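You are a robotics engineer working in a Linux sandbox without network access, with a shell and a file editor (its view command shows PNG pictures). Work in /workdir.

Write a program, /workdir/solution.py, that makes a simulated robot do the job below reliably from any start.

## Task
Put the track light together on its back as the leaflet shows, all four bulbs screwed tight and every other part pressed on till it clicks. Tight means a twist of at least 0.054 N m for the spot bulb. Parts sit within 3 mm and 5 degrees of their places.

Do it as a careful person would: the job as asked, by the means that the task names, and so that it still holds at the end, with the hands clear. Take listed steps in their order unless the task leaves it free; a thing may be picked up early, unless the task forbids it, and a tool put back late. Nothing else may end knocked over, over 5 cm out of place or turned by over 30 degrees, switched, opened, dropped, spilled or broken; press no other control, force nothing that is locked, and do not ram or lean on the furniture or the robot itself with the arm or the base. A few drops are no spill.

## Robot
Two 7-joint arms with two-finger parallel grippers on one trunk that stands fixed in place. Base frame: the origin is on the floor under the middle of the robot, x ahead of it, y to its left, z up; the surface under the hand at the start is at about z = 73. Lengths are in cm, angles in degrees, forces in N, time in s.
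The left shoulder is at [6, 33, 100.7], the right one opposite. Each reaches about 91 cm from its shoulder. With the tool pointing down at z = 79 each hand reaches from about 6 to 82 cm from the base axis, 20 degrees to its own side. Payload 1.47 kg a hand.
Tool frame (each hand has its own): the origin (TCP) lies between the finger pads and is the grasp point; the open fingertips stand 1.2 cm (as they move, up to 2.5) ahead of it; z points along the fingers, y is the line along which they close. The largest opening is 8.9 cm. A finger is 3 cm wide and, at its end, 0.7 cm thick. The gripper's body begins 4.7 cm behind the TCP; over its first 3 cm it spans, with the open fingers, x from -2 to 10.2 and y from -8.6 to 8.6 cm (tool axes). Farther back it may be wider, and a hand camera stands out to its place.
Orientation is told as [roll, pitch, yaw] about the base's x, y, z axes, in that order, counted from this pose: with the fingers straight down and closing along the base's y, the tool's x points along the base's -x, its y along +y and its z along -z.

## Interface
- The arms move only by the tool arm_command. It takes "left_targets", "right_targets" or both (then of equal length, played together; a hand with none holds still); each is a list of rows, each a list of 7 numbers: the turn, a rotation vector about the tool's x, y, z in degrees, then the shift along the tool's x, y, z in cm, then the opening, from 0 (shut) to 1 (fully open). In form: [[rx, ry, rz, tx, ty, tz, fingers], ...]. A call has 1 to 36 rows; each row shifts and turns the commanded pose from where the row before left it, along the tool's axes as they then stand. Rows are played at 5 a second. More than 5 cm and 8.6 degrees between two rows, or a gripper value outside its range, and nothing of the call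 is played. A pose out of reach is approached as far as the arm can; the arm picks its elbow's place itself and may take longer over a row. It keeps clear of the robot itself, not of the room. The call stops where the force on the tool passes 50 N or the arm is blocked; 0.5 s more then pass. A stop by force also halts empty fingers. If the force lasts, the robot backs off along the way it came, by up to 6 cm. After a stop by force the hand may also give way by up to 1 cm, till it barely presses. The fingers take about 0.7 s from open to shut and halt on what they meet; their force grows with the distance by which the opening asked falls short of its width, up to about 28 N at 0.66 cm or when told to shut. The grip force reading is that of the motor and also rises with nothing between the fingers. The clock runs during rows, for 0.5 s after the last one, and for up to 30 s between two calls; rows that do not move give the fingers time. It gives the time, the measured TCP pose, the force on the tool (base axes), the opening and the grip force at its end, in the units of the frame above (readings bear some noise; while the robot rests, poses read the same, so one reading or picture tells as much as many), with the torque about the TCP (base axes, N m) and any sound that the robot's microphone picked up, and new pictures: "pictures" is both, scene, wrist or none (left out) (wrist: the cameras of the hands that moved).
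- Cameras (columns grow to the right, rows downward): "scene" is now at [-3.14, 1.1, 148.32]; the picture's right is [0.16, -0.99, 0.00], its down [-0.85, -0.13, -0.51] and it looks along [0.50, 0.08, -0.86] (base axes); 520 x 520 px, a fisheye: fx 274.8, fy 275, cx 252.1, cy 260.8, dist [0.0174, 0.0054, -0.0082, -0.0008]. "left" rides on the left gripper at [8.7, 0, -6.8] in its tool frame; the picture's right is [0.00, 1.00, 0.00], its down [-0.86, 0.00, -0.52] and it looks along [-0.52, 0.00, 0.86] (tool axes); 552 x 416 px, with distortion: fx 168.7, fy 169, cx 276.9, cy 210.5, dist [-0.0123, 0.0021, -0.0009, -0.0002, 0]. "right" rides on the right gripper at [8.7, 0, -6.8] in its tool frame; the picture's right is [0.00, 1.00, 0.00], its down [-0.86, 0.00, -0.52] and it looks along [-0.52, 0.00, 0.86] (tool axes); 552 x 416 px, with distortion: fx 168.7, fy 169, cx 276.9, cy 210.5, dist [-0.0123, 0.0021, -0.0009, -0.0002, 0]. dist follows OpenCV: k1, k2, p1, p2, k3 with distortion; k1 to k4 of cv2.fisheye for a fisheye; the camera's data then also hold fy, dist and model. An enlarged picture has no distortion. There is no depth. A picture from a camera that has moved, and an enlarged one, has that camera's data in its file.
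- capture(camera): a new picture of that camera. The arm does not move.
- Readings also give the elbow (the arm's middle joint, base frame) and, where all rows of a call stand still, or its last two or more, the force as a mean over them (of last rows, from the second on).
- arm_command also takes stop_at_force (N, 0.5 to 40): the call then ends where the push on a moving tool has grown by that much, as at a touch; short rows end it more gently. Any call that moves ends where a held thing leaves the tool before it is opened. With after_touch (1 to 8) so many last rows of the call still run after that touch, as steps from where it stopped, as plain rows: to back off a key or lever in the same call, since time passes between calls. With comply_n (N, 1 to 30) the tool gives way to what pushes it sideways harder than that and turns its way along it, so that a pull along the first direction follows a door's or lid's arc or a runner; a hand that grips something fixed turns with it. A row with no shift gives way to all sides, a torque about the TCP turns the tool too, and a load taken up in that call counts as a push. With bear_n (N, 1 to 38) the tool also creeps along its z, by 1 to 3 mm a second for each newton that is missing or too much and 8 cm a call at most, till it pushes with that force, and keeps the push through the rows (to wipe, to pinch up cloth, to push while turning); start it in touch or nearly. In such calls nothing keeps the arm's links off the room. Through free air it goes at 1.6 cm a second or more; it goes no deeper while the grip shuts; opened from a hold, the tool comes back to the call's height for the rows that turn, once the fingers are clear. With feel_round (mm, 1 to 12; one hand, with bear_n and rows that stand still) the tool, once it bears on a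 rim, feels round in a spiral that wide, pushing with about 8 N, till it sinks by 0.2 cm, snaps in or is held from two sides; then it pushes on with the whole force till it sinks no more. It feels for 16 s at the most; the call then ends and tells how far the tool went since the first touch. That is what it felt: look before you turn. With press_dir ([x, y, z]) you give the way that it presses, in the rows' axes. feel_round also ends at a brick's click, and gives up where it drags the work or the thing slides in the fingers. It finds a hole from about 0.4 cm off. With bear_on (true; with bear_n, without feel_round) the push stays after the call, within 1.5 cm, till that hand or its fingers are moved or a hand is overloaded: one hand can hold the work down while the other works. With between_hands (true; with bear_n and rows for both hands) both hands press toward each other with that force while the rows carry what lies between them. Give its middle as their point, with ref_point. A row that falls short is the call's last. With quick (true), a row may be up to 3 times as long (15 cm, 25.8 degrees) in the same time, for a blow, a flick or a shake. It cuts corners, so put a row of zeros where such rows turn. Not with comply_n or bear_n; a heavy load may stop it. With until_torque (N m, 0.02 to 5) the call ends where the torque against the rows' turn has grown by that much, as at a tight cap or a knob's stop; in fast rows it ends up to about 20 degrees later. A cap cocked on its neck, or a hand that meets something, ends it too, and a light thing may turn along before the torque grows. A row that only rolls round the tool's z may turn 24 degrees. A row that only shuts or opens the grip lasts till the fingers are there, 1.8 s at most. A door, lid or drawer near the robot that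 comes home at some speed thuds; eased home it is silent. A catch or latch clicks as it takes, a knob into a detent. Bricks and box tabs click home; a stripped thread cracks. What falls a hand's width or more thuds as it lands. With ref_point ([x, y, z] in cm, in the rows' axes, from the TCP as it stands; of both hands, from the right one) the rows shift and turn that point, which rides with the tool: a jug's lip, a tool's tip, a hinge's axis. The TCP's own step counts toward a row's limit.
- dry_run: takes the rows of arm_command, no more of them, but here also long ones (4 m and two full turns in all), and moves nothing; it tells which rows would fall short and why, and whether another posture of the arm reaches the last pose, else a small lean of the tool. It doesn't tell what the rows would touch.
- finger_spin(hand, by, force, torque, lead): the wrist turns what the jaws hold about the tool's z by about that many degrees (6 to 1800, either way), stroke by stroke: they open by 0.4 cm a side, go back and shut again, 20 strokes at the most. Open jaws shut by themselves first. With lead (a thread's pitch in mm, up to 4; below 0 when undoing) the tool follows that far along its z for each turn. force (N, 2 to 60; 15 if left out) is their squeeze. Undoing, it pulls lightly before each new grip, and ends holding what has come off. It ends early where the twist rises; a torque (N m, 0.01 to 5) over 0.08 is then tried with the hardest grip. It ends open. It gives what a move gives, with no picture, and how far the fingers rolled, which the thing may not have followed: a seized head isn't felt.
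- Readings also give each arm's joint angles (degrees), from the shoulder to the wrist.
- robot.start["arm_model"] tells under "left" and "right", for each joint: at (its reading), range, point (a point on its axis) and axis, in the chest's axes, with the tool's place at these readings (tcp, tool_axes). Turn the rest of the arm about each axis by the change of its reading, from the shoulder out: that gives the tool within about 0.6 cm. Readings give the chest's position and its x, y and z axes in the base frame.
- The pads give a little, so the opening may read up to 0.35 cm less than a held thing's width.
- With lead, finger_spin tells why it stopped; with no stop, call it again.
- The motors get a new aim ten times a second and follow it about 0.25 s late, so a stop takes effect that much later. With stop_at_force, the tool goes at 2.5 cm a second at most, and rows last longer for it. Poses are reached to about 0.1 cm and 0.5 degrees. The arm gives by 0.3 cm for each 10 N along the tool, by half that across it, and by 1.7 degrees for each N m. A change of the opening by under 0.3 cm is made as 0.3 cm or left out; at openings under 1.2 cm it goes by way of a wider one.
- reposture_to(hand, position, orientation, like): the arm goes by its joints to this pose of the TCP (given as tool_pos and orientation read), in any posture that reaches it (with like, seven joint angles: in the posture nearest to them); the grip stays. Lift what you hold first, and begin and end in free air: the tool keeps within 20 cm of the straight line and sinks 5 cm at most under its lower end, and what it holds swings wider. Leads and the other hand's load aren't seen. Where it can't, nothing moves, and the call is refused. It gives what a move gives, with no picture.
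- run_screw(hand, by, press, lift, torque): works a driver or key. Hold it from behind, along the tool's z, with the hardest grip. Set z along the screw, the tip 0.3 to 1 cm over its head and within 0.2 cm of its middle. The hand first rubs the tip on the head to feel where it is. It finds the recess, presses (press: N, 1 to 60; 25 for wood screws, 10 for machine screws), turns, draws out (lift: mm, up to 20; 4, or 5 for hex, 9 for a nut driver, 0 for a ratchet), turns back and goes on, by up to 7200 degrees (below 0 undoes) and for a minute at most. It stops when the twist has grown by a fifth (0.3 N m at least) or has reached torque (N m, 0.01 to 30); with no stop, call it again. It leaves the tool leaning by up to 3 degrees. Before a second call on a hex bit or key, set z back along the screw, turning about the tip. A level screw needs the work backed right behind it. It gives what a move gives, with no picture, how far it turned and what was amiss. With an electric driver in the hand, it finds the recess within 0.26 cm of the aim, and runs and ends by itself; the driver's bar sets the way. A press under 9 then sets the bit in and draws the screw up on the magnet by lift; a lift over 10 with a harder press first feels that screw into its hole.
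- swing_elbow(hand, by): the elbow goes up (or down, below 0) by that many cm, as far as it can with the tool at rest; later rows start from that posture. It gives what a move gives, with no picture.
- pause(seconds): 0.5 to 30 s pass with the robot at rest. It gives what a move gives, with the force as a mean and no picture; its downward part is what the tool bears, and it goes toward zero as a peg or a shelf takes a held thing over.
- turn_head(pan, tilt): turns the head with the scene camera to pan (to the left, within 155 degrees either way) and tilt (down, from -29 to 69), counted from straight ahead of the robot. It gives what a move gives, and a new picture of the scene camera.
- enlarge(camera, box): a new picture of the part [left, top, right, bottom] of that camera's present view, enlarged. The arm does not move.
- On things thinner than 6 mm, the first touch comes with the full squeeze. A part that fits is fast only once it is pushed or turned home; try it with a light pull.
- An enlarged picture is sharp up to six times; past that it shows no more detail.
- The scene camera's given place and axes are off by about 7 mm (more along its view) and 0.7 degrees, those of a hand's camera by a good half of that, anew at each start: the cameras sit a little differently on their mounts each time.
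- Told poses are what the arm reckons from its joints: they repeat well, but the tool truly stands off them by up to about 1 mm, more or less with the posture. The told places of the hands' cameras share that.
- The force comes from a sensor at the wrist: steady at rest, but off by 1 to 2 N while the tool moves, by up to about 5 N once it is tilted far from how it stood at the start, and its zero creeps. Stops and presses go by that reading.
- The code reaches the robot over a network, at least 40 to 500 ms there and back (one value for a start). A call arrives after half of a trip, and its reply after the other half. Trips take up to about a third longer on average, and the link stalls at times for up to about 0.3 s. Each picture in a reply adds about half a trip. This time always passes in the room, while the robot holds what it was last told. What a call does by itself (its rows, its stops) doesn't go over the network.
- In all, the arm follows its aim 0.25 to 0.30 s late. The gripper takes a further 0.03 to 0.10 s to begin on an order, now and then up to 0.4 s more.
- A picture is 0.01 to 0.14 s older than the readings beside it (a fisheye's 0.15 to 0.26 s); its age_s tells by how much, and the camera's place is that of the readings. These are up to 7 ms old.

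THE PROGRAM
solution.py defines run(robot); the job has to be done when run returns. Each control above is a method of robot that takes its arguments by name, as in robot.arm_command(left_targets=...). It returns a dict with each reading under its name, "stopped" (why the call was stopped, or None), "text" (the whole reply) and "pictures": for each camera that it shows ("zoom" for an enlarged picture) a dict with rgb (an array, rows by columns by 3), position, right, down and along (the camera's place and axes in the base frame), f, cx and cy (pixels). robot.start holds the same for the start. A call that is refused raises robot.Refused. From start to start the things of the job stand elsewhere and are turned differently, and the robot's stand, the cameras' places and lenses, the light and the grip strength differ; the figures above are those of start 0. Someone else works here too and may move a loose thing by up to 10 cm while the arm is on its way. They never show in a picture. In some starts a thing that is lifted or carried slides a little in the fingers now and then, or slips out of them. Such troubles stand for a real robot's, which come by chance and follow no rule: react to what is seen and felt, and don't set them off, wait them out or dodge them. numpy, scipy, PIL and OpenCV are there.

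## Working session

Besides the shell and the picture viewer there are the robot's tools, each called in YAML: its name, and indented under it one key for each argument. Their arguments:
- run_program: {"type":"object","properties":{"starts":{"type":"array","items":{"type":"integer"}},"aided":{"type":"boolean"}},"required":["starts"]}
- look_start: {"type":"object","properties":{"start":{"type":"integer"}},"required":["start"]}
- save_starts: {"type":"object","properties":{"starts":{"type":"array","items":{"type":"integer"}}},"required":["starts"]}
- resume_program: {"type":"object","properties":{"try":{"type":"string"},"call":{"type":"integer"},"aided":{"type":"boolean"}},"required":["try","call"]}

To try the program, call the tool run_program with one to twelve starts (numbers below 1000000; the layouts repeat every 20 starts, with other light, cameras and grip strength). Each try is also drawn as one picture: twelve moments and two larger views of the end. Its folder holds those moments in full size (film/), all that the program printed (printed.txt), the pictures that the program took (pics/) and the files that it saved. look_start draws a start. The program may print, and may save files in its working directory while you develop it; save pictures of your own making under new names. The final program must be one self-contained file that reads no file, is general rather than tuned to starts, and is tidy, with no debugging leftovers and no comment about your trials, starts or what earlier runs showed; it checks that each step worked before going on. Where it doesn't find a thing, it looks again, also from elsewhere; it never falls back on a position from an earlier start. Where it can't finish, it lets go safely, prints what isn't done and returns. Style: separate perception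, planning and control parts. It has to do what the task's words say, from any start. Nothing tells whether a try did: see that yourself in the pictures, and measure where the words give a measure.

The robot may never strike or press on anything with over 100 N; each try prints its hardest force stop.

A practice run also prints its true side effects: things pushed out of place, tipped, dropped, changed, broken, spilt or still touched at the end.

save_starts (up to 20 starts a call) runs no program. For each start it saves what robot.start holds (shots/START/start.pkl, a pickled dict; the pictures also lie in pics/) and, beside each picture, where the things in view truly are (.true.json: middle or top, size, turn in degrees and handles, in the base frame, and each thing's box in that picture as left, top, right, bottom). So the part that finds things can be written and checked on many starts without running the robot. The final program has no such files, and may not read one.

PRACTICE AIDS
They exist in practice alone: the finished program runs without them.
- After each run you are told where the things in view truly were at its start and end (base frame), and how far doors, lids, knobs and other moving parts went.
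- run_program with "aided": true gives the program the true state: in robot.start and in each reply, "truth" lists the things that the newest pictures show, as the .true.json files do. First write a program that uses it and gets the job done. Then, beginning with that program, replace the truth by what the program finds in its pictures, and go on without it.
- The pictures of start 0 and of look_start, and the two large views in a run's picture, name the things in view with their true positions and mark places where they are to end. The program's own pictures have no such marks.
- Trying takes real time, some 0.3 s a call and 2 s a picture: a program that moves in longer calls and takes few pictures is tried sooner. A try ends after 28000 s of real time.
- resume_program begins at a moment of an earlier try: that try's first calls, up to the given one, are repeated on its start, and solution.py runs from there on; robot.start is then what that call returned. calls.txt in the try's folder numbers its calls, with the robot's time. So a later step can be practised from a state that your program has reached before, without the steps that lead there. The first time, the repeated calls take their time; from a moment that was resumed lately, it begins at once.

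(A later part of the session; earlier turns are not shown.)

```bash
cd /workdir && ls -la . src dev dev/bak && wc -l src/*.py
```

```text
.:
total 108
drwxr-xr-x  8 agent agent  4096 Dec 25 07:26 .
drwxr-xr-x 22 root  root   4096 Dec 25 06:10 ..
drwxr-xr-x  3 agent agent  4096 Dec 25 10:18 dev
drwxr-xr-x  2 agent agent  4096 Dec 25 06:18 pics
drwxr-xr-x 56 agent agent  4096 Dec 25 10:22 runs
drwxr-xr-x 22 agent agent  4096 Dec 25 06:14 shots
-rw-r--r--  1 agent agent 67712 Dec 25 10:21 solution.py
drwxr-xr-x  2 agent agent  4096 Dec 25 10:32 src
drwxr-xr-x  3 agent agent  4096 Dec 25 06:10 start0

dev:
total 216
drwxr-xr-x 3 agent agent  4096 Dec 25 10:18 .
drwxr-xr-x 8 agent agent  4096 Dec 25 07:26 ..
drwxr-xr-x 4 agent agent  4096 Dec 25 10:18 bak
-rw-r--r-- 1 agent agent  2456 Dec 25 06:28 base.py
-rwxr-xr-x 1 agent agent   196 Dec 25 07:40 build.sh
-rw-r--r-- 1 agent agent  2021 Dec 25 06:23 cal0.py
-rw-r--r-- 1 agent agent  1284 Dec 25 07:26 cal15.py
-rw-r--r-- 1 agent agent  4592 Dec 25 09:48 debug.py
-rw-r--r-- 1 agent agent   893 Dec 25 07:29 dim2.py
-rw-r--r-- 1 agent agent  3270 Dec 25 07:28 dims.py
-rw-r--r-- 1 agent agent  1100 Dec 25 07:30 dimt.py
-rw-r--r-- 1 agent agent  2919 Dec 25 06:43 exp.py
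-rw-r--r-- 1 agent agent   690 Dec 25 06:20 kin.py
-rw-r--r-- 1 agent agent  2784 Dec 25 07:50 lib.py
-rw-r--r-- 1 agent agent  1127 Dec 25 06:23 meas.py
-rw-r--r-- 1 agent agent   898 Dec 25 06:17 mont.py
-rw-r--r-- 1 agent agent   798 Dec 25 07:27 mounts15.pkl
-rw-r--r-- 1 agent agent   222 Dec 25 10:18 show.py
-rw-r--r-- 1 agent agent 60627 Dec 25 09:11 solution_019.py
-rw-r--r-- 1 agent agent 66047 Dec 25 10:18 solution_022.py
-rw-r--r-- 1 agent agent  1666 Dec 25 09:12 stats.py
-rw-r--r-- 1 agent agent   791 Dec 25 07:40 t_det.py
-rw-r--r-- 1 agent agent  1049 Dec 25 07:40 t_hand.py

dev/bak:
total 16
drwxr-xr-x 4 agent agent 4096 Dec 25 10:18 .
drwxr-xr-x 3 agent agent 4096 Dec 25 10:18 ..
drwxr-xr-x 2 agent agent 4096 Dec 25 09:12 src_019
drwxr-xr-x 2 agent agent 4096 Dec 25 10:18 src_022

src:
total 92
drwxr-xr-x 2 agent agent  4096 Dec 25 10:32 .
drwxr-xr-x 8 agent agent  4096 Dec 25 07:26 ..
-rw-r--r-- 1 agent agent  8890 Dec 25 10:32 a_geometry.py
-rw-r--r-- 1 agent agent  4537 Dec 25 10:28 b_catalogue.py
-rw-r--r-- 1 agent agent  8102 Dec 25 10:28 c_view.py
-rw-r--r-- 1 agent agent  9672 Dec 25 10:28 d_detect.py
-rw-r--r-- 1 agent agent 15536 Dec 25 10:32 e_planning.py
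-rw-r--r-- 1 agent agent  9169 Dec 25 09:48 f_control.py
-rw-r--r-- 1 agent agent 16084 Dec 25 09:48 g_job.py
  211 src/a_geometry.py
   90 src/b_catalogue.py
  180 src/c_view.py
  190 src/d_detect.py
  352 src/e_planning.py
  205 src/f_control.py
  375 src/g_job.py
 1603 total
```

```bash
cd /workdir && cat src/a_geometry.py src/b_catalogue.py
```

```text
"""Assembles the track light: end stops, connector, cover, adapters, holders, bulbs and shades.

The file has five parts: geometry, the catalogue of parts, perception, planning and control, and
the job that ties them together.  Lengths are in cm, angles in degrees, forces in N.  A pose is a
4 x 4 matrix in the robot's base frame unless its name says otherwise.
"""
from dataclasses import dataclass, field
from itertools import product

import cv2
import numpy as np
from scipy.optimize import least_squares
from scipy.spatial import KDTree
from scipy.spatial.transform import Rotation

# ==================================================================================================
# Geometry
# ==================================================================================================

UP = np.array([0.0, 0.0, 1.0])


def shift(x=0.0, y=0.0, z=0.0):
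    pose = np.eye(4)
    pose[:3, 3] = x, y, z
    return pose


def turn(x=0.0, y=0.0, z=0.0):
    """The rotation by this rotation vector."""
    pose = np.eye(4)
    pose[:3, :3] = Rotation.from_rotvec([x, y, z], degrees=True).as_matrix()
    return pose


def upright(x, y, z, yaw=0.0):
    return shift(x, y, z) @ turn(z=yaw)


def inverse(pose):
    return np.linalg.inv(pose)


def carry(pose, points):
    """The points, given in the pose's frame, in its parent's frame."""
    return np.asarray(points) @ pose[:3, :3].T + pose[:3, 3]


def rotation_vector(pose):
    return Rotation.from_matrix(pose[:3, :3]).as_rotvec(degrees=True)


def yaw_of(pose):
    return np.degrees(np.arctan2(-pose[0, 1], pose[1, 1]))


def tilt_of(pose):
    return np.degrees(np.arccos(np.clip(pose[2, 2], -1, 1)))


def wrap(angle, period=360.0):
    return (angle + period / 2) % period - period / 2


def unit(vectors):
    return vectors / np.maximum(np.linalg.norm(vectors, axis=-1, keepdims=True), 1e-9)


def gap(a, b):
    """The level distance between two poses."""
    return float(np.linalg.norm(a[:2, 3] - b[:2, 3]))


def edge_samples(points, tangents, normal_a, normal_b):
    """Rows of 12 numbers: a point of an edge, its tangent and the normals of its two faces."""
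    return np.hstack([np.broadcast_to(v, points.shape)
                      for v in (points, tangents, normal_a, normal_b)])


class Block:
    """A box that reaches from z0 to z1, bevelled round its end at z1."""

    def __init__(self, length, width, z0, z1, bevel=0.0, x=0.0, y=0.0, spacing=0.2):
        self.middle = np.array([x, y, (z0 + z1) / 2])
        self.half = np.abs([length, width, z1 - z0]) / 2
        up = np.sign(z1 - z0) * UP
        sides = np.array([[1, 0, 0], [0, 1, 0], [-1, 0, 0], [0, -1, 0]])
        self.faces = np.vstack([UP, -UP, sides, sides + up])
        self.extents = np.abs(self.faces) @ self.half - bevel * (np.arange(10) >= 6)
        rows = []

        def add(start, end, normal_a, normal_b):
            count = int(np.linalg.norm(end - start) / spacing) + 3
            rows.append(edge_samples(self.middle + np.linspace(start, end, count)[1:-1],
                                     unit(end - start), normal_a, normal_b))

        foot, shoulder = -self.half[2] * up, (self.half[2] - bevel) * up
        for out in sides:
            along = np.cross(UP, out)
            left, right = (out - along) * self.half, (out + along) * self.half
            slope = unit(out + up) if bevel else up
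            add(left + foot, right + foot, -up, out)
            add(right + foot, right + shoulder, out, along)
            add(left + shoulder, right + shoulder, out, slope)
            if bevel:
                add(left - foot - bevel * (out - along), right - foot - bevel * (out + along),
                    slope, up)
        self.edges = np.vstack(rows)

    def stops(self, points, rays):
        """Which of the rays from the points run into the solid."""
        room = self.extents - 0.01 - (points - self.middle) @ self.faces.T
        rate = rays @ self.faces.T
        crossing = room / np.where(np.abs(rate) < 1e-9, 1e-9, rate)
        enter = np.where(rate < -1e-9, crossing, 0).max(axis=1)
        return np.maximum(enter, 0) < np.where(rate >= -1e-9, crossing, np.inf).min(axis=1)

    def flanks(self, eye):
        return np.zeros((0, 6))


class Lathe:
    """A round body; its (radius, z) profile runs from the bottom outward, up and inward again."""
    GRAIN = 0.01

    def __init__(self, profile, spacing=0.2):
        self.profile = np.array(profile, float)
        self.spacing = spacing
        steps = np.roll(self.profile, -1, axis=0) - self.profile
        self.normals = unit(np.c_[steps[:, 1], -steps[:, 0]])
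        rows = []
        for (radius, z), before, after in zip(self.profile, np.roll(self.normals, 1, axis=0),
                                              self.normals):
            if radius > 0 and before[0] * after[1] - before[1] * after[0] > 0.2:
                out, tangent = self.ring(radius, spacing)
                rows.append(edge_samples(radius * out + z * UP, tangent,
                                         before[0] * out + before[1] * UP,
                                         after[0] * out + after[1] * UP))
        self.edges = np.vstack(rows)
        cells = np.round(self.profile / self.GRAIN).astype(np.int32) + 2
        section = np.zeros(cells.max(axis=0)[::-1] + 3, np.uint8)
        cv2.fillPoly(section, [cells], 1)
        section[:, :2] = section[:, 2:3]
        self.section = cv2.erode(section, np.ones((3, 3), np.uint8)).astype(bool)

    @staticmethod
    def ring(radius, spacing):
        """The outward and the tangent directions at even steps round a circle."""
        angles = np.linspace(0, 2 * np.pi, max(12, int(2 * np.pi * radius / spacing)), False)
        out = np.c_[np.cos(angles), np.sin(angles), 0 * angles]
        return out, np.cross(UP, out)

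    def stops(self, points, rays):
        """Which of the rays from the points run into the solid."""
        radius, height = self.profile.max(axis=0)
        nearest = ((height / 2 * UP - points) * rays).sum(axis=1, keepdims=True)
        size = np.hypot(radius, height / 2)
        steps = np.linspace(np.maximum(nearest - size, 0.08), np.maximum(nearest + size, 0.1), 32)
        x, y, z = np.moveaxis(points + steps * rays, -1, 0)
        rows, columns = self.section.shape
        row = np.clip(z / self.GRAIN + 2.5, 0, rows - 1).astype(int)
        column = np.clip(np.hypot(x, y) / self.GRAIN + 2.5, 0, columns - 1).astype(int)
        return self.section[row, column].any(axis=0)

    def flanks(self, eye):
        """Points and tangents of the lines along which the sides turn away from the eye."""
        rows = [np.zeros((0, 6))]
        distance, bearing = np.hypot(eye[0], eye[1]), np.arctan2(eye[1], eye[0])
        for a, b, normal in zip(self.profile, self.profile[1:], self.normals):
            length = np.linalg.norm(b - a)
            if normal[0] < 0.3 or length < 0.5:
                continue
            cosine = (a[0] - normal[1] / normal[0] * (eye[2] - a[1])) / max(distance, 1e-6)
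            if abs(cosine) < 0.95:
                line = np.linspace(a, b, int(length / self.spacing) + 2)[1:-1]
                for angle in bearing + np.array([-1, 1]) * np.arccos(cosine):
                    lift = np.array([[np.cos(angle), np.sin(angle), 0], UP])
                    rows.append(np.c_[line @ lift, np.tile(unit(b - a) @ lift, (len(line), 1))])
        return np.vstack(rows)


class Shape:
    """Solids and flat round marks (x, y, z, radius), with the origin under their middle."""
    CREASE_WEIGHT = 0.2

    def __init__(self, solids, marks=()):
        self.solids = solids
        rows = [solid.edges for solid in solids]
        for x, y, z, radius in marks:
            out, tangent = Lathe.ring(radius, 0.15)
            rows.append(edge_samples(radius * out + [x, y, z], tangent, UP, 0 * UP))
        self.edges = np.vstack(rows)

    def hides(self, points, eye):
        """Which of the points the shape hides from the eye."""
        rays = unit(eye - points)
        return np.any([solid.stops(points, rays) for solid in self.solids], axis=0)

    def outline(self, eye, wanted=None):
        """Points, tangents and weights of the edges seen from the eye; creases count for less."""
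        sight = unit(eye - self.edges[:, :3])
        front_a = (self.edges[:, 6:9] * sight).sum(axis=1) > 0.02
        front_b = (self.edges[:, 9:] * sight).sum(axis=1) > 0.02
        weights = np.where(front_a & front_b, self.CREASE_WEIGHT, 1.0)
        flanks = np.vstack([solid.flanks(eye) for solid in self.solids])
        rows = np.vstack([np.c_[self.edges[:, :6], weights][front_a | front_b],
                          np.c_[flanks, np.ones(len(flanks))]])
        if wanted:
            rows = rows[wanted(rows[:, :3])]
        rows = rows[~self.hides(rows[:, :3], eye)]
        return rows[:, :3], rows[:, 3:6], rows[:, 6]


# ==================================================================================================
# Catalogue: the parts' shapes, and where on the track they belong
# ==================================================================================================

@dataclass(frozen=True, eq=False)
class Kind:
    """A sort of part.  Its frame lies under its middle as it stands, with x along the track."""
    name: str
    shape: Shape
    size: tuple                 # length, width and height
    face: float                 # height of the face by which it is known from above
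    period: float               # turn after which it looks the same; 0 if any does
    tips: float = 0.0           # height of the fingertips when it is held
    foot: tuple = ()            # length, width and height by which a second hand can hold it
    places: tuple = ()          # its places along the track
    rise: float = 0.0           # height of its foot over the track's, once home
    entry: float = 0.0          # how far above home it meets the part that takes it
    catch: float = 0.92         # it is in once it is less than this above home
    push: float = 25.0          # force with which it is put on while held
    press_span: float = 1.4     # opening with which the fingertips press on its face

    @property
    def round(self):
        return self.period < 180

    @property
    def middle(self):
        return self.size[2] / 2 * UP

    @property
    def radius(self):
        return self.size[1] / 2 if self.round else np.hypot(*self.size[:2]) / 2


def track_shape():
    solids = [Block(60.9, 1.8, 0.8, 1.4), Block(11.4, 11.4, 0, 0.8, 0.15, spacing=0.3)]
    for side in (-1, 1):
        solids += [Block(61, 0.95, 0.8, 2.8, 0.15, y=side * 1.275, spacing=0.3),
                   Block(2, 6, 0, 0.8, 0.15, x=side * 25.85)]
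        solids += [Block(end - start, 1.6, 1.4, 2.8, 0.15, x=side * (start + end) / 2, spacing=0.15)
                   for start, end in ((1.5, 10), (14, 20.5), (24.5, 27.9), (29.5, 30.5))]
    return Shape(solids)


LAMP_PLACES = (-22.5, 22.5, -12.0, 12.0)

TRACK = Kind("track", track_shape(), (61, 3.5, 2.8), 2.8, 180)
STOP = Kind(
    "end stop", Shape([Block(2.6, 3.5, 1.4, 2.8, 0.2), Block(1.54, 1.54, 1.5, 0, 0.2)]),
    (2.6, 3.5, 2.8), 2.8, 180,
    tips=1.55, foot=(1.54, 1.54, 1.15), places=(-28.7, 28.7), rise=1.4, entry=1.4)
CONNECTOR = Kind(
    "power connector", Shape([Block(4.4, 3.2, 1.4, 2.7, 0.2), Block(2.94, 1.54, 1.5, 0, 0.2)],
                             [(x, 0, 2.75, 0.3) for x in (-1.2, 0, 1.2)]),
    (4.4, 3.2, 2.75), 2.72, 180,
    tips=1.5, foot=(2.94, 1.54, 1.15), places=(0.0,), rise=1.4, entry=1.4)
COVER = Kind(
    "cover", Shape([Block(8.5, 5.6, 3.8, 4.2, 0.3)]
                   + [Block(8.5, 1.0, 0, 3.85, y=y) for y in (-2.3, 2.3)]),
    (8.5, 5.6, 4.2), 4.0, 180,
    tips=2.2, foot=(8.5, 5.6, 1.8), places=(0.0,), rise=0.8, entry=3.3)
ADAPTER = Kind(
    "adapter", Shape([Block(5.6, 3.2, 1.4, 3.4, 0.2), Block(3.94, 1.54, 1.5, 0, 0.2),
                      Lathe([(0, 3.3), (0.6, 3.3), (0.6, 6), (1, 6), (1, 6.6), (0.5, 6.6),
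                             (0.5, 7.8), (0.34, 8), (0, 8)], spacing=0.12)]),
    (5.6, 3.2, 8.0), 3.3, 180,
    tips=1.7, foot=(3.94, 1.54, 1.2), places=LAMP_PLACES, rise=1.4, entry=1.4, press_span=2.3)
HOLDER = Kind(
    "holder", Shape([Lathe([(0, 0), (2, 0), (2.8, 1.17), (2.8, 3.8), (2.3, 3.8), (2.3, 4.8),
                            (1.54, 4.8), (1.34, 4.6), (1.34, 2.4), (0, 2.4)])]),
    (5.6, 5.6, 4.8), 4.8, 0,
    tips=1.8, foot=(5.6, 5.6, 2.3), places=LAMP_PLACES, rise=8.0, entry=1.4, press_span=3.0)
BULB = Kind(
    "bulb", Shape([Lathe([(0, 0), (1.3, 0), (1.3, 2.6), (1.9, 4.18), (2.3, 5.35), (2.3, 6.97),
                          (2.05, 7.1), (0, 7.1)])],
                  [(0, 0, 7.1, 0.41)] + [(1.06 * np.cos(a), 1.06 * np.sin(a), 7.1, 0.41)
                                         for a in np.radians(range(0, 360, 60))]),
    (4.6, 4.6, 7.1), 7.1, 60,
    tips=5.2, foot=(2.6, 2.6, 2.3), places=LAMP_PLACES, rise=10.15, entry=2.65, catch=1.0, push=4)
SHADE = Kind(
    "shade", Shape([Lathe([(2.5, 0), (2.9, 0), (2.9, 5.7), (2.8, 5.8), (2.5, 5.8)])]),
    (5.8, 5.8, 5.8), 5.8, 0,
    tips=3.2, foot=(5.8, 5.8, 2.7), places=LAMP_PLACES, rise=11.8, entry=5.45, push=8,
    press_span=4.6)

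LEAFLET_ORDER = (STOP, CONNECTOR, COVER, ADAPTER, HOLDER, BULB, SHADE)
GOES_ON = {STOP: TRACK, CONNECTOR: TRACK, COVER: CONNECTOR, ADAPTER: TRACK,
           HOLDER: ADAPTER, BULB: HOLDER, SHADE: BULB}
```

```bash
cd /workdir && cat src/c_view.py src/d_detect.py
```

```text
# ==================================================================================================
# Perception
# ==================================================================================================

GOOD_MATCH = 0.65       # share of an outline that leaves no doubt
NEAR_MATCH = 0.5        # share below which a fit from close by is rejected
FAR_MATCH = 0.35        # and one from afar
TILE = 7.0              # side of a square within which a part looks about the same


def told_place(picture):
    pose = shift(*picture["position"])
    pose[:3, :3] = Rotation.from_matrix(
        np.c_[picture["right"], picture["down"], picture["along"]]).as_matrix()
    return pose


def project(lens, camera, points):
    """The pixels of the points, for a picture's lens at the camera pose."""
    local = carry(inverse(camera), points)
    x, y = np.moveaxis(np.clip(local[..., :2] / np.maximum(local[..., 2:], 1e-3), -3, 3), -1, 0)
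    k1, k2, p1, p2, k3 = lens.get("dist", np.zeros(5))
    r = x * x + y * y
    radial = 1 + r * (k1 + r * (k2 + r * k3))
    u = x * radial + 2 * p1 * x * y + p2 * (r + 2 * x * x)
    v = y * radial + 2 * p2 * x * y + p1 * (r + 2 * y * y)
    return np.stack([lens["cx"] + lens["f"] * u, lens["cy"] + lens.get("fy", lens["f"]) * v], -1)


def sample(image, pixels):
    return cv2.remap(image, pixels.astype(np.float32), None, cv2.INTER_LINEAR,
                     borderMode=cv2.BORDER_REPLICATE)


def slopes_of(image):
    """The image's slopes along its columns' and its rows' numbers."""
    return [cv2.Sobel(image, -1, *order, scale=1 / 8) for order in ((1, 0), (0, 1))]


class View:
    """A hand camera's picture.

    `mount` is how the camera truly sits against its told place.  `blockers` are pairs of a shape
    and its pose that may hide what is looked for.
    """

    def __init__(self, picture, mount, blockers=()):
        self.picture = picture
        self.told = told_place(picture)
        self.pose = self.told @ mount
        self.blockers = list(blockers)
        self.image = cv2.GaussianBlur(picture["rgb"].astype(np.float32), (0, 0), 0.7)
        self.slopes = slopes_of(self.image)
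        self.unexplained = np.ones(self.image.shape[:2], np.float32)

    def explain(self, shape, pose):
        """Leaves a known thing out of the search for others."""
        for solid in shape.solids:
            hull = cv2.convexHull(self.project(carry(pose, solid.edges[:, :3])).astype(np.int32))
            cv2.fillConvexPoly(self.unexplained, hull, 0)
            cv2.polylines(self.unexplained, [hull], True, 0, 7)

    def project(self, points):
        return project(self.picture, self.pose, points)

    def frames(self, pixels):
        rows, columns = self.image.shape[:2]
        return ((pixels >= 3) & (pixels < [columns - 3, rows - 3])).all(axis=-1)

    def sees(self, points):
        seen = self.frames(self.project(points))
        for shape, pose in self.blockers:
            back = inverse(pose)
            seen[seen] = ~shape.hides(carry(back, points[seen]), carry(back, self.pose[:3, 3]))
        return seen

    def outline(self, shape, pose):
        eye = carry(inverse(pose), self.pose[:3, 3])
        return shape.outline(eye, lambda points: self.sees(carry(pose, points)))

    def nearest_edges(self, points, tangents, reach):
        """Looks across each modelled edge, by `reach` cm, for the edge in the picture.

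        Gives the offsets in cm, how clear each find is (0 to 1), the direction in which each
        offset is counted, and the pixels to a cm.
        """
        pixels = self.project(points)
        change = np.stack([self.project(points + 0.01 * axis) - pixels for axis in np.eye(3)], -1)
        along = unit(np.einsum("nij,nj->ni", change, tangents))
        across = along[:, ::-1] * [1, -1]
        gain = np.einsum("ni,nij->nj", across, change) / 0.01
        scale = np.maximum(np.linalg.norm(gain, axis=1), 1e-3)
        span = np.maximum(reach * scale, 1.5)
        steps = np.linspace(-1, 1, 2 * int(np.clip(1.5 * np.median(span), 4, 30)) + 1)
        probes = pixels[:, None] + (span[:, None] * steps)[..., None] * across[:, None]
        slope = np.stack([sum(sample(s, probes + k * along[:, None]) for k in (-1.5, 0, 1.5))
                          for s in self.slopes], -1) / 3
        strength = np.linalg.norm(np.einsum("nsci,ni->nsc", slope, across), axis=-1)
        aslant = np.linalg.norm(np.einsum("nsci,ni->nsc", slope, along), axis=-1)
        before, middle, after = strength[:, :-2], strength[:, 1:-1], strength[:, 2:]
        peaks = (middle > before) & (middle >= after) & (aslant[:, 1:-1] < 0.45 * middle)
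        clear = peaks * middle ** 2 / (middle ** 2 + 4.0 ** 2)
        best = np.argmax(clear * middle ** 0.25 * np.exp(-2 * steps[1:-1] ** 2), axis=1)
        pick = np.arange(len(points)), best
        bend = np.minimum(before[pick] - 2 * middle[pick] + after[pick], -1e-6)
        between = np.clip((before[pick] - after[pick]) / (2 * bend), -0.5, 0.5)
        offsets = (steps[1:-1][best] + between * (steps[1] - steps[0])) * span / scale
        return offsets, clear[pick], gain / scale[:, None], scale


@dataclass
class Fit:
    pose: np.ndarray
    match: float        # the share of the outline that is found in the pictures


def fit_shape(shape, guess, views, slack, pivot=(0, 0, 0), start=np.zeros(6), reach=0.3):
    """Moves the shape from the guess till its outline lies on the edges in the views.

    Moves are six numbers: shifts along and turns about the shape's axes through the pivot.  `slack`
    is the size of move to expect, `start` the move from which the search sets out.
    """
    def moved(move):
        return guess @ shift(*pivot) @ shift(*move[:3]) @ turn(*move[3:]) @ inverse(shift(*pivot))

    stiffness = np.maximum(slack, 1e-4) ** -2.0
    move, match = np.array(start, float), 0.0
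    for reach in np.r_[np.geomspace(reach, 0.07, 4), 0.07]:
        pose, found = moved(move), []
        for view in views:
            points, tangents, weight = view.outline(shape, pose)
            if len(points):
                offset, clear, way, scale = view.nearest_edges(
                    carry(pose, points), tangents @ pose[:3, :3].T, reach)
                way = way @ pose[:3, :3]
                found.append(np.c_[way, np.radians(np.cross(points - pivot, way)),
                                   offset, weight, clear, 1 / scale])
        if sum(map(len, found)) < 20:
            return Fit(guess, 0.0)
        found = np.vstack(found)
        rows, (offsets, weights, clear, pixel) = found[:, :6], found[:, 6:].T
        step = np.zeros(6)
        for _ in range(6):
            misses = (offsets - rows @ step) / np.maximum(0.35 * reach, 0.7 * pixel)
            trust = weights * clear / (1 + misses ** 2) ** 2 / 0.08 ** 2
            step = np.linalg.solve(rows.T * trust @ rows + np.diag(stiffness),
                                   rows.T * trust @ offsets - move * stiffness)
        move += step
        misses = (offsets - rows @ step) / np.maximum(0.025, 0.7 * pixel)
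        match = (weights * clear) @ np.exp(-misses ** 2 / 2) / weights.sum()
    return Fit(moved(move), float(match - 0.003 * stiffness @ move ** 2))


def discounted(fit, shape, views):
    """The fit, counted only for the share of the shape that is within a picture's frame."""
    points = carry(fit.pose, shape.edges[:, :3])
    return Fit(fit.pose, fit.match * max(view.frames(view.project(points)).mean() for view in views))


def confirms(fit, guess):
    """Whether a close fit is to be trusted; a faint one is, where it agrees with the guess."""
    agrees = np.linalg.norm(fit.pose[:3, 3] - guess[:3, 3]) < 0.2
    return fit.match > (FAR_MATCH if agrees else NEAR_MATCH)


def best_of(fits):
    return max(fits, key=lambda fit: fit.match)


def first_good(fits):
    """The first fit that leaves no doubt, or else the best."""
    best = None
    for fit in fits:
        if best is None or fit.match > best.match:
            best = fit
        if best.match > GOOD_MATCH:
            break
    return best


class Plane:
    """The views laid flat onto a level plane, where the edges that lie at its height coincide."""

    def __init__(self, views, z, middle, half, grain):
        self.z, self.grain = z, grain
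        self.xs, self.ys = (np.arange(m - h, m + h, grain) for m, h in zip(middle, half))
        grid = np.stack(np.meshgrid(self.xs, self.ys, [z], indexing="ij"), -1)[:, :, 0]
        total, count = 0, 0
        for view in views:
            pixels = view.project(grid)
            dy, dx = slopes_of(sample(view.image, pixels))
            xx, xy, yy = ((a * b).sum(axis=-1) for a, b in ((dx, dx), (dx, dy), (dy, dy)))
            seen = view.frames(pixels) * sample(view.unexplained, pixels)
            total += np.array([xx - yy, 2 * xy]) * seen / (xx + yy + 5.0 ** 2)
            count += seen
        self.directions = (total / np.maximum(count, 1)).astype(np.float32)

    def cast(self, eye, points):
        """Where the eye sees the points on the plane."""
        return eye + (points - eye) * (self.z - eye[2]) / (points[:, 2:] - eye[2])

    def agreement(self, points, tangents, weights=1.0):
        """How well a drawing's lines lie on the edges, with its middle at each cell."""
        cells = np.round(points[:, :2] / self.grain).astype(int)
        half = np.abs(cells).max(axis=0)
        angles = 2 * np.arctan2(tangents[:, 1], tangents[:, 0])
        shares = weights / np.broadcast_to(weights, angles.shape).sum()
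        score = 0
        for channel, wave in zip(self.directions, (np.cos, np.sin)):
            kernel = np.zeros(2 * half + 1, np.float32)
            np.add.at(kernel, tuple((cells + half).T), -wave(angles) * shares)
            score += cv2.filter2D(channel, -1, kernel, borderType=cv2.BORDER_CONSTANT)
        return score

    def best_places(self, points, tangents, yaws, count, apart):
        """The best (x, y, yaw) for a drawing: a few rivals in each of `count` regions."""
        best = np.full(self.directions.shape[1:], -1, np.float32)
        best_yaw = np.zeros_like(best)
        for yaw in yaws:
            score = self.agreement(carry(turn(z=yaw), points), carry(turn(z=yaw), tangents))
            best_yaw[score > best] = yaw
            best = np.maximum(best, score)
        x, y = np.meshgrid(self.xs, self.ys, indexing="ij")
        regions = []
        for _ in range(count):
            cell = np.unravel_index(np.argmax(best), best.shape)
            distance = np.hypot(x - x[cell], y - y[cell])
            near, rivals = np.where(distance < apart, best, -1), []
            for _ in range(4):
                cell = np.unravel_index(np.argmax(near), near.shape)
                rivals.append((x[cell], y[cell], best_yaw[cell]))
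                near[np.hypot(x - x[cell], y - y[cell]) < max(0.55, 2 * self.grain)] = -1
            regions.append(rivals)
            best[distance < apart] = -1
        return regions


def find_upright(kind, views, z, middle, half, count=1, z_slack=0.15):
    """The likeliest upright parts of the kind with their foot at about z in an area, best first."""
    grain = 0.3 if kind is TRACK else np.clip(max(half) / 80, 0.06, 0.14)
    points, tangents, _ = kind.shape.outline(300 * UP, lambda p: abs(p[:, 2] - kind.face) < 0.3)
    level = np.abs(tangents[:, 2]) < 0.1
    stride, border = (0.8, 0) if kind is TRACK else (0.4, kind.radius)
    yaws = np.arange(0, max(kind.period, 1), np.degrees(stride / kind.radius))
    plane = Plane(views, z + kind.face, middle, np.add(half, border), grain)
    slack = [0.4, 0.4, z_slack, 0, 0, 5 if kind.period else 0]

    def fit_at(x, y, yaw):
        fit = fit_shape(kind.shape, upright(x, y, z, yaw), views, slack, reach=3 * grain)
        return fit if kind is TRACK else discounted(fit, kind.shape, views)

    regions = plane.best_places(points[level], tangents[level], yaws, count,
                                max(kind.size[1] / 2, 2))
    return sorted((first_good(fit_at(*rival) for rival in rivals) for rivals in regions),
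                  key=lambda fit: -fit.match)


def resting_poses(kind):
    """The ways in which a part may lie on the plane z = 0, each as a list of its turns about z."""
    tilts = [(turn(), max(kind.period, 1)), (turn(y=180), 1 if kind.round else 180)]
    for tilt in 25, 55, 80, 90:
        tilts += [(turn(y=tilt), 360)] + [(turn(x=tilt), 360)] * (not kind.round)
    for tilt, period in tilts:
        pose = tilt @ shift(*-kind.middle)
        pose[2, 3] -= carry(pose, kind.shape.edges[:, :3])[:, 2].min()
        yield [turn(z=yaw) @ pose for yaw in np.arange(0, period, np.degrees(0.9 / max(kind.size)))]


def guesses_near(kind, views, point):
    """Pairs of a score and a pose for a part that stands or lies within a tile round the point."""
    half = np.full(2, TILE / 2 + np.linalg.norm(kind.size) / 2 + 1)
    for poses in resting_poses(kind):
        z = point[2] + carry(poses[0], kind.middle)[2]
        planes = [Plane([view], z, point, half, 0.2) for view in views]
        x, y = np.meshgrid(planes[0].xs, planes[0].ys, indexing="ij")
        within = np.maximum(abs(x - point[0]), abs(y - point[1])) < TILE / 2 + 0.2
        guesses = []
        for pose in poses:
            placed, score = shift(*point) @ pose, 0
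            for view, plane in zip(views, planes):
                eye = view.pose[:3, 3]
                points, tangents, weights = kind.shape.outline(carry(inverse(placed), eye))
                start, end = (plane.cast(eye, carry(placed, points + step * tangents))
                              for step in (0, 0.01))
                score += plane.agreement(start - point, end - start, weights)[within]
            best = np.argmax(score)
            guesses.append((score[best], shift(x[within][best], y[within][best], point[2]) @ pose))
        yield from sorted(guesses, key=lambda guess: -guess[0])[:3]


def find_anyhow(kind, views, point, tiles):
    """Fits of a part that stands or lies in any way, on tiles x tiles round a point; best first."""
    steps = TILE * (np.arange(tiles) - (tiles - 1) / 2)
    guesses = [guess for x, y in product(steps, steps)
               for guess in guesses_near(kind, views, point + [x, y, 0])]
    fits = [discounted(refine_freely(kind, pose, views), kind.shape, views)
            for _, pose in sorted(guesses, key=lambda guess: -guess[0])[:30]]
    return sorted(fits, key=lambda fit: -fit.match)


def refine_freely(kind, guess, views):
    """Fits a part that may be a few millimetres and degrees off in every way."""
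    slack = [0.4, 0.4, 0.4, 8, 8, 8 if kind.period else 0]
    return best_of(fit_shape(kind.shape, guess, views, slack, kind.middle, reach=reach)
                   for reach in (0.25, 0.6))


def refine_standing(kind, guess, view, pivot=None, tilt=0.0, z_slack=0.15):
    """Fits a part that is known to within a few millimetres, or failing that a centimetre."""
    pivot = kind.face * UP if pivot is None else pivot
    yaw = 0.5 if kind is TRACK else 4 if kind.period else 0

    def fits(spread, starts):
        return [fit_shape(kind.shape, guess, [view], [spread, spread, z_slack, tilt, tilt, yaw],
                          pivot, (x, y, 0, 0, 0, 0)) for x, y in starts]

    fit = best_of(fits(0.3, [(0, 0)] + list(product((-0.15, 0.15), repeat=2))))
    if fit.match < GOOD_MATCH:
        fit = best_of([fit] + fits(1.0, product(np.linspace(-0.9, 0.9, 5), repeat=2)))
    return fit


def find_in_depth(kind, view, z, middle, half):
    """The likeliest upright part in an area, where its height is known to a few cm only."""
    guess = find_upright(kind, [view], z, middle, half, z_slack=1.2)[0].pose
    ray = carry(guess, kind.face * UP) - view.pose[:3, 3]
    fits = [fit_shape(kind.shape, shift(*share * ray) @ guess, [view], [1, 1, 1, 0, 0, 5],
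                      kind.face * UP) for share in np.linspace(-0.16, 0.16, 9)]
    return discounted(best_of(fits), kind.shape, [view])


def refine_held(kind, guess, view):
    """Fits a part between the pads, where it can only slide and pitch."""
    pivot, yaw = (kind.tips + 1) * UP, 10 if kind is BULB else 1 if kind.period else 0
    fit = best_of(fit_shape(kind.shape, guess, [view], [0.07, 0.15, 0.4, 0.7, 1.5, yaw], pivot,
                            (0, 0, z, 0, 0, 0), 0.2) for z in (0.2, 0, -0.2, -0.4))
    if fit.match < GOOD_MATCH:
        fit = best_of([fit] + [
            fit_shape(kind.shape, guess, [view], [1.0, 0.2, 1.5, 1.5, 12, yaw], pivot,
                      (x, 0, z, 0, pitch, 0), 0.4)
            for x, z, pitch in product((-0.5, 0, 0.5), (0, -0.5, -1.0, -1.5), (-12, 0, 12))])
    return fit


def solve_mount(sightings):
    """How a camera truly sits, from one fixed point as seen from several told places.

    Each sighting is the told place and the point in the camera's frame.  Gives the mount, the
    point's place and the largest miss, of which only a sixth counts along a line of sight.
    """
    def mount_of(values):
        return shift(*values[:3]) @ turn(*values[3:6])

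    def misses(values):
        across, along = [], []
        for told, seen in sightings:
            miss = carry(inverse(told @ mount_of(values)), values[6:]) - seen
            along.append(miss @ unit(seen))
            across.append(miss - along[-1] * unit(seen))
        return np.array(across), np.array(along)

    def residuals(values):
        across, along = misses(values)
        return np.r_[across.ravel() / 0.015, along / 0.1, values[:6] / 0.7]

    values = least_squares(residuals, np.r_[np.zeros(6), carry(*sightings[0])]).x
    across, along = misses(values)
    return mount_of(values), values[6:], max(np.abs(across).max(), np.abs(along).max() / 6)
```

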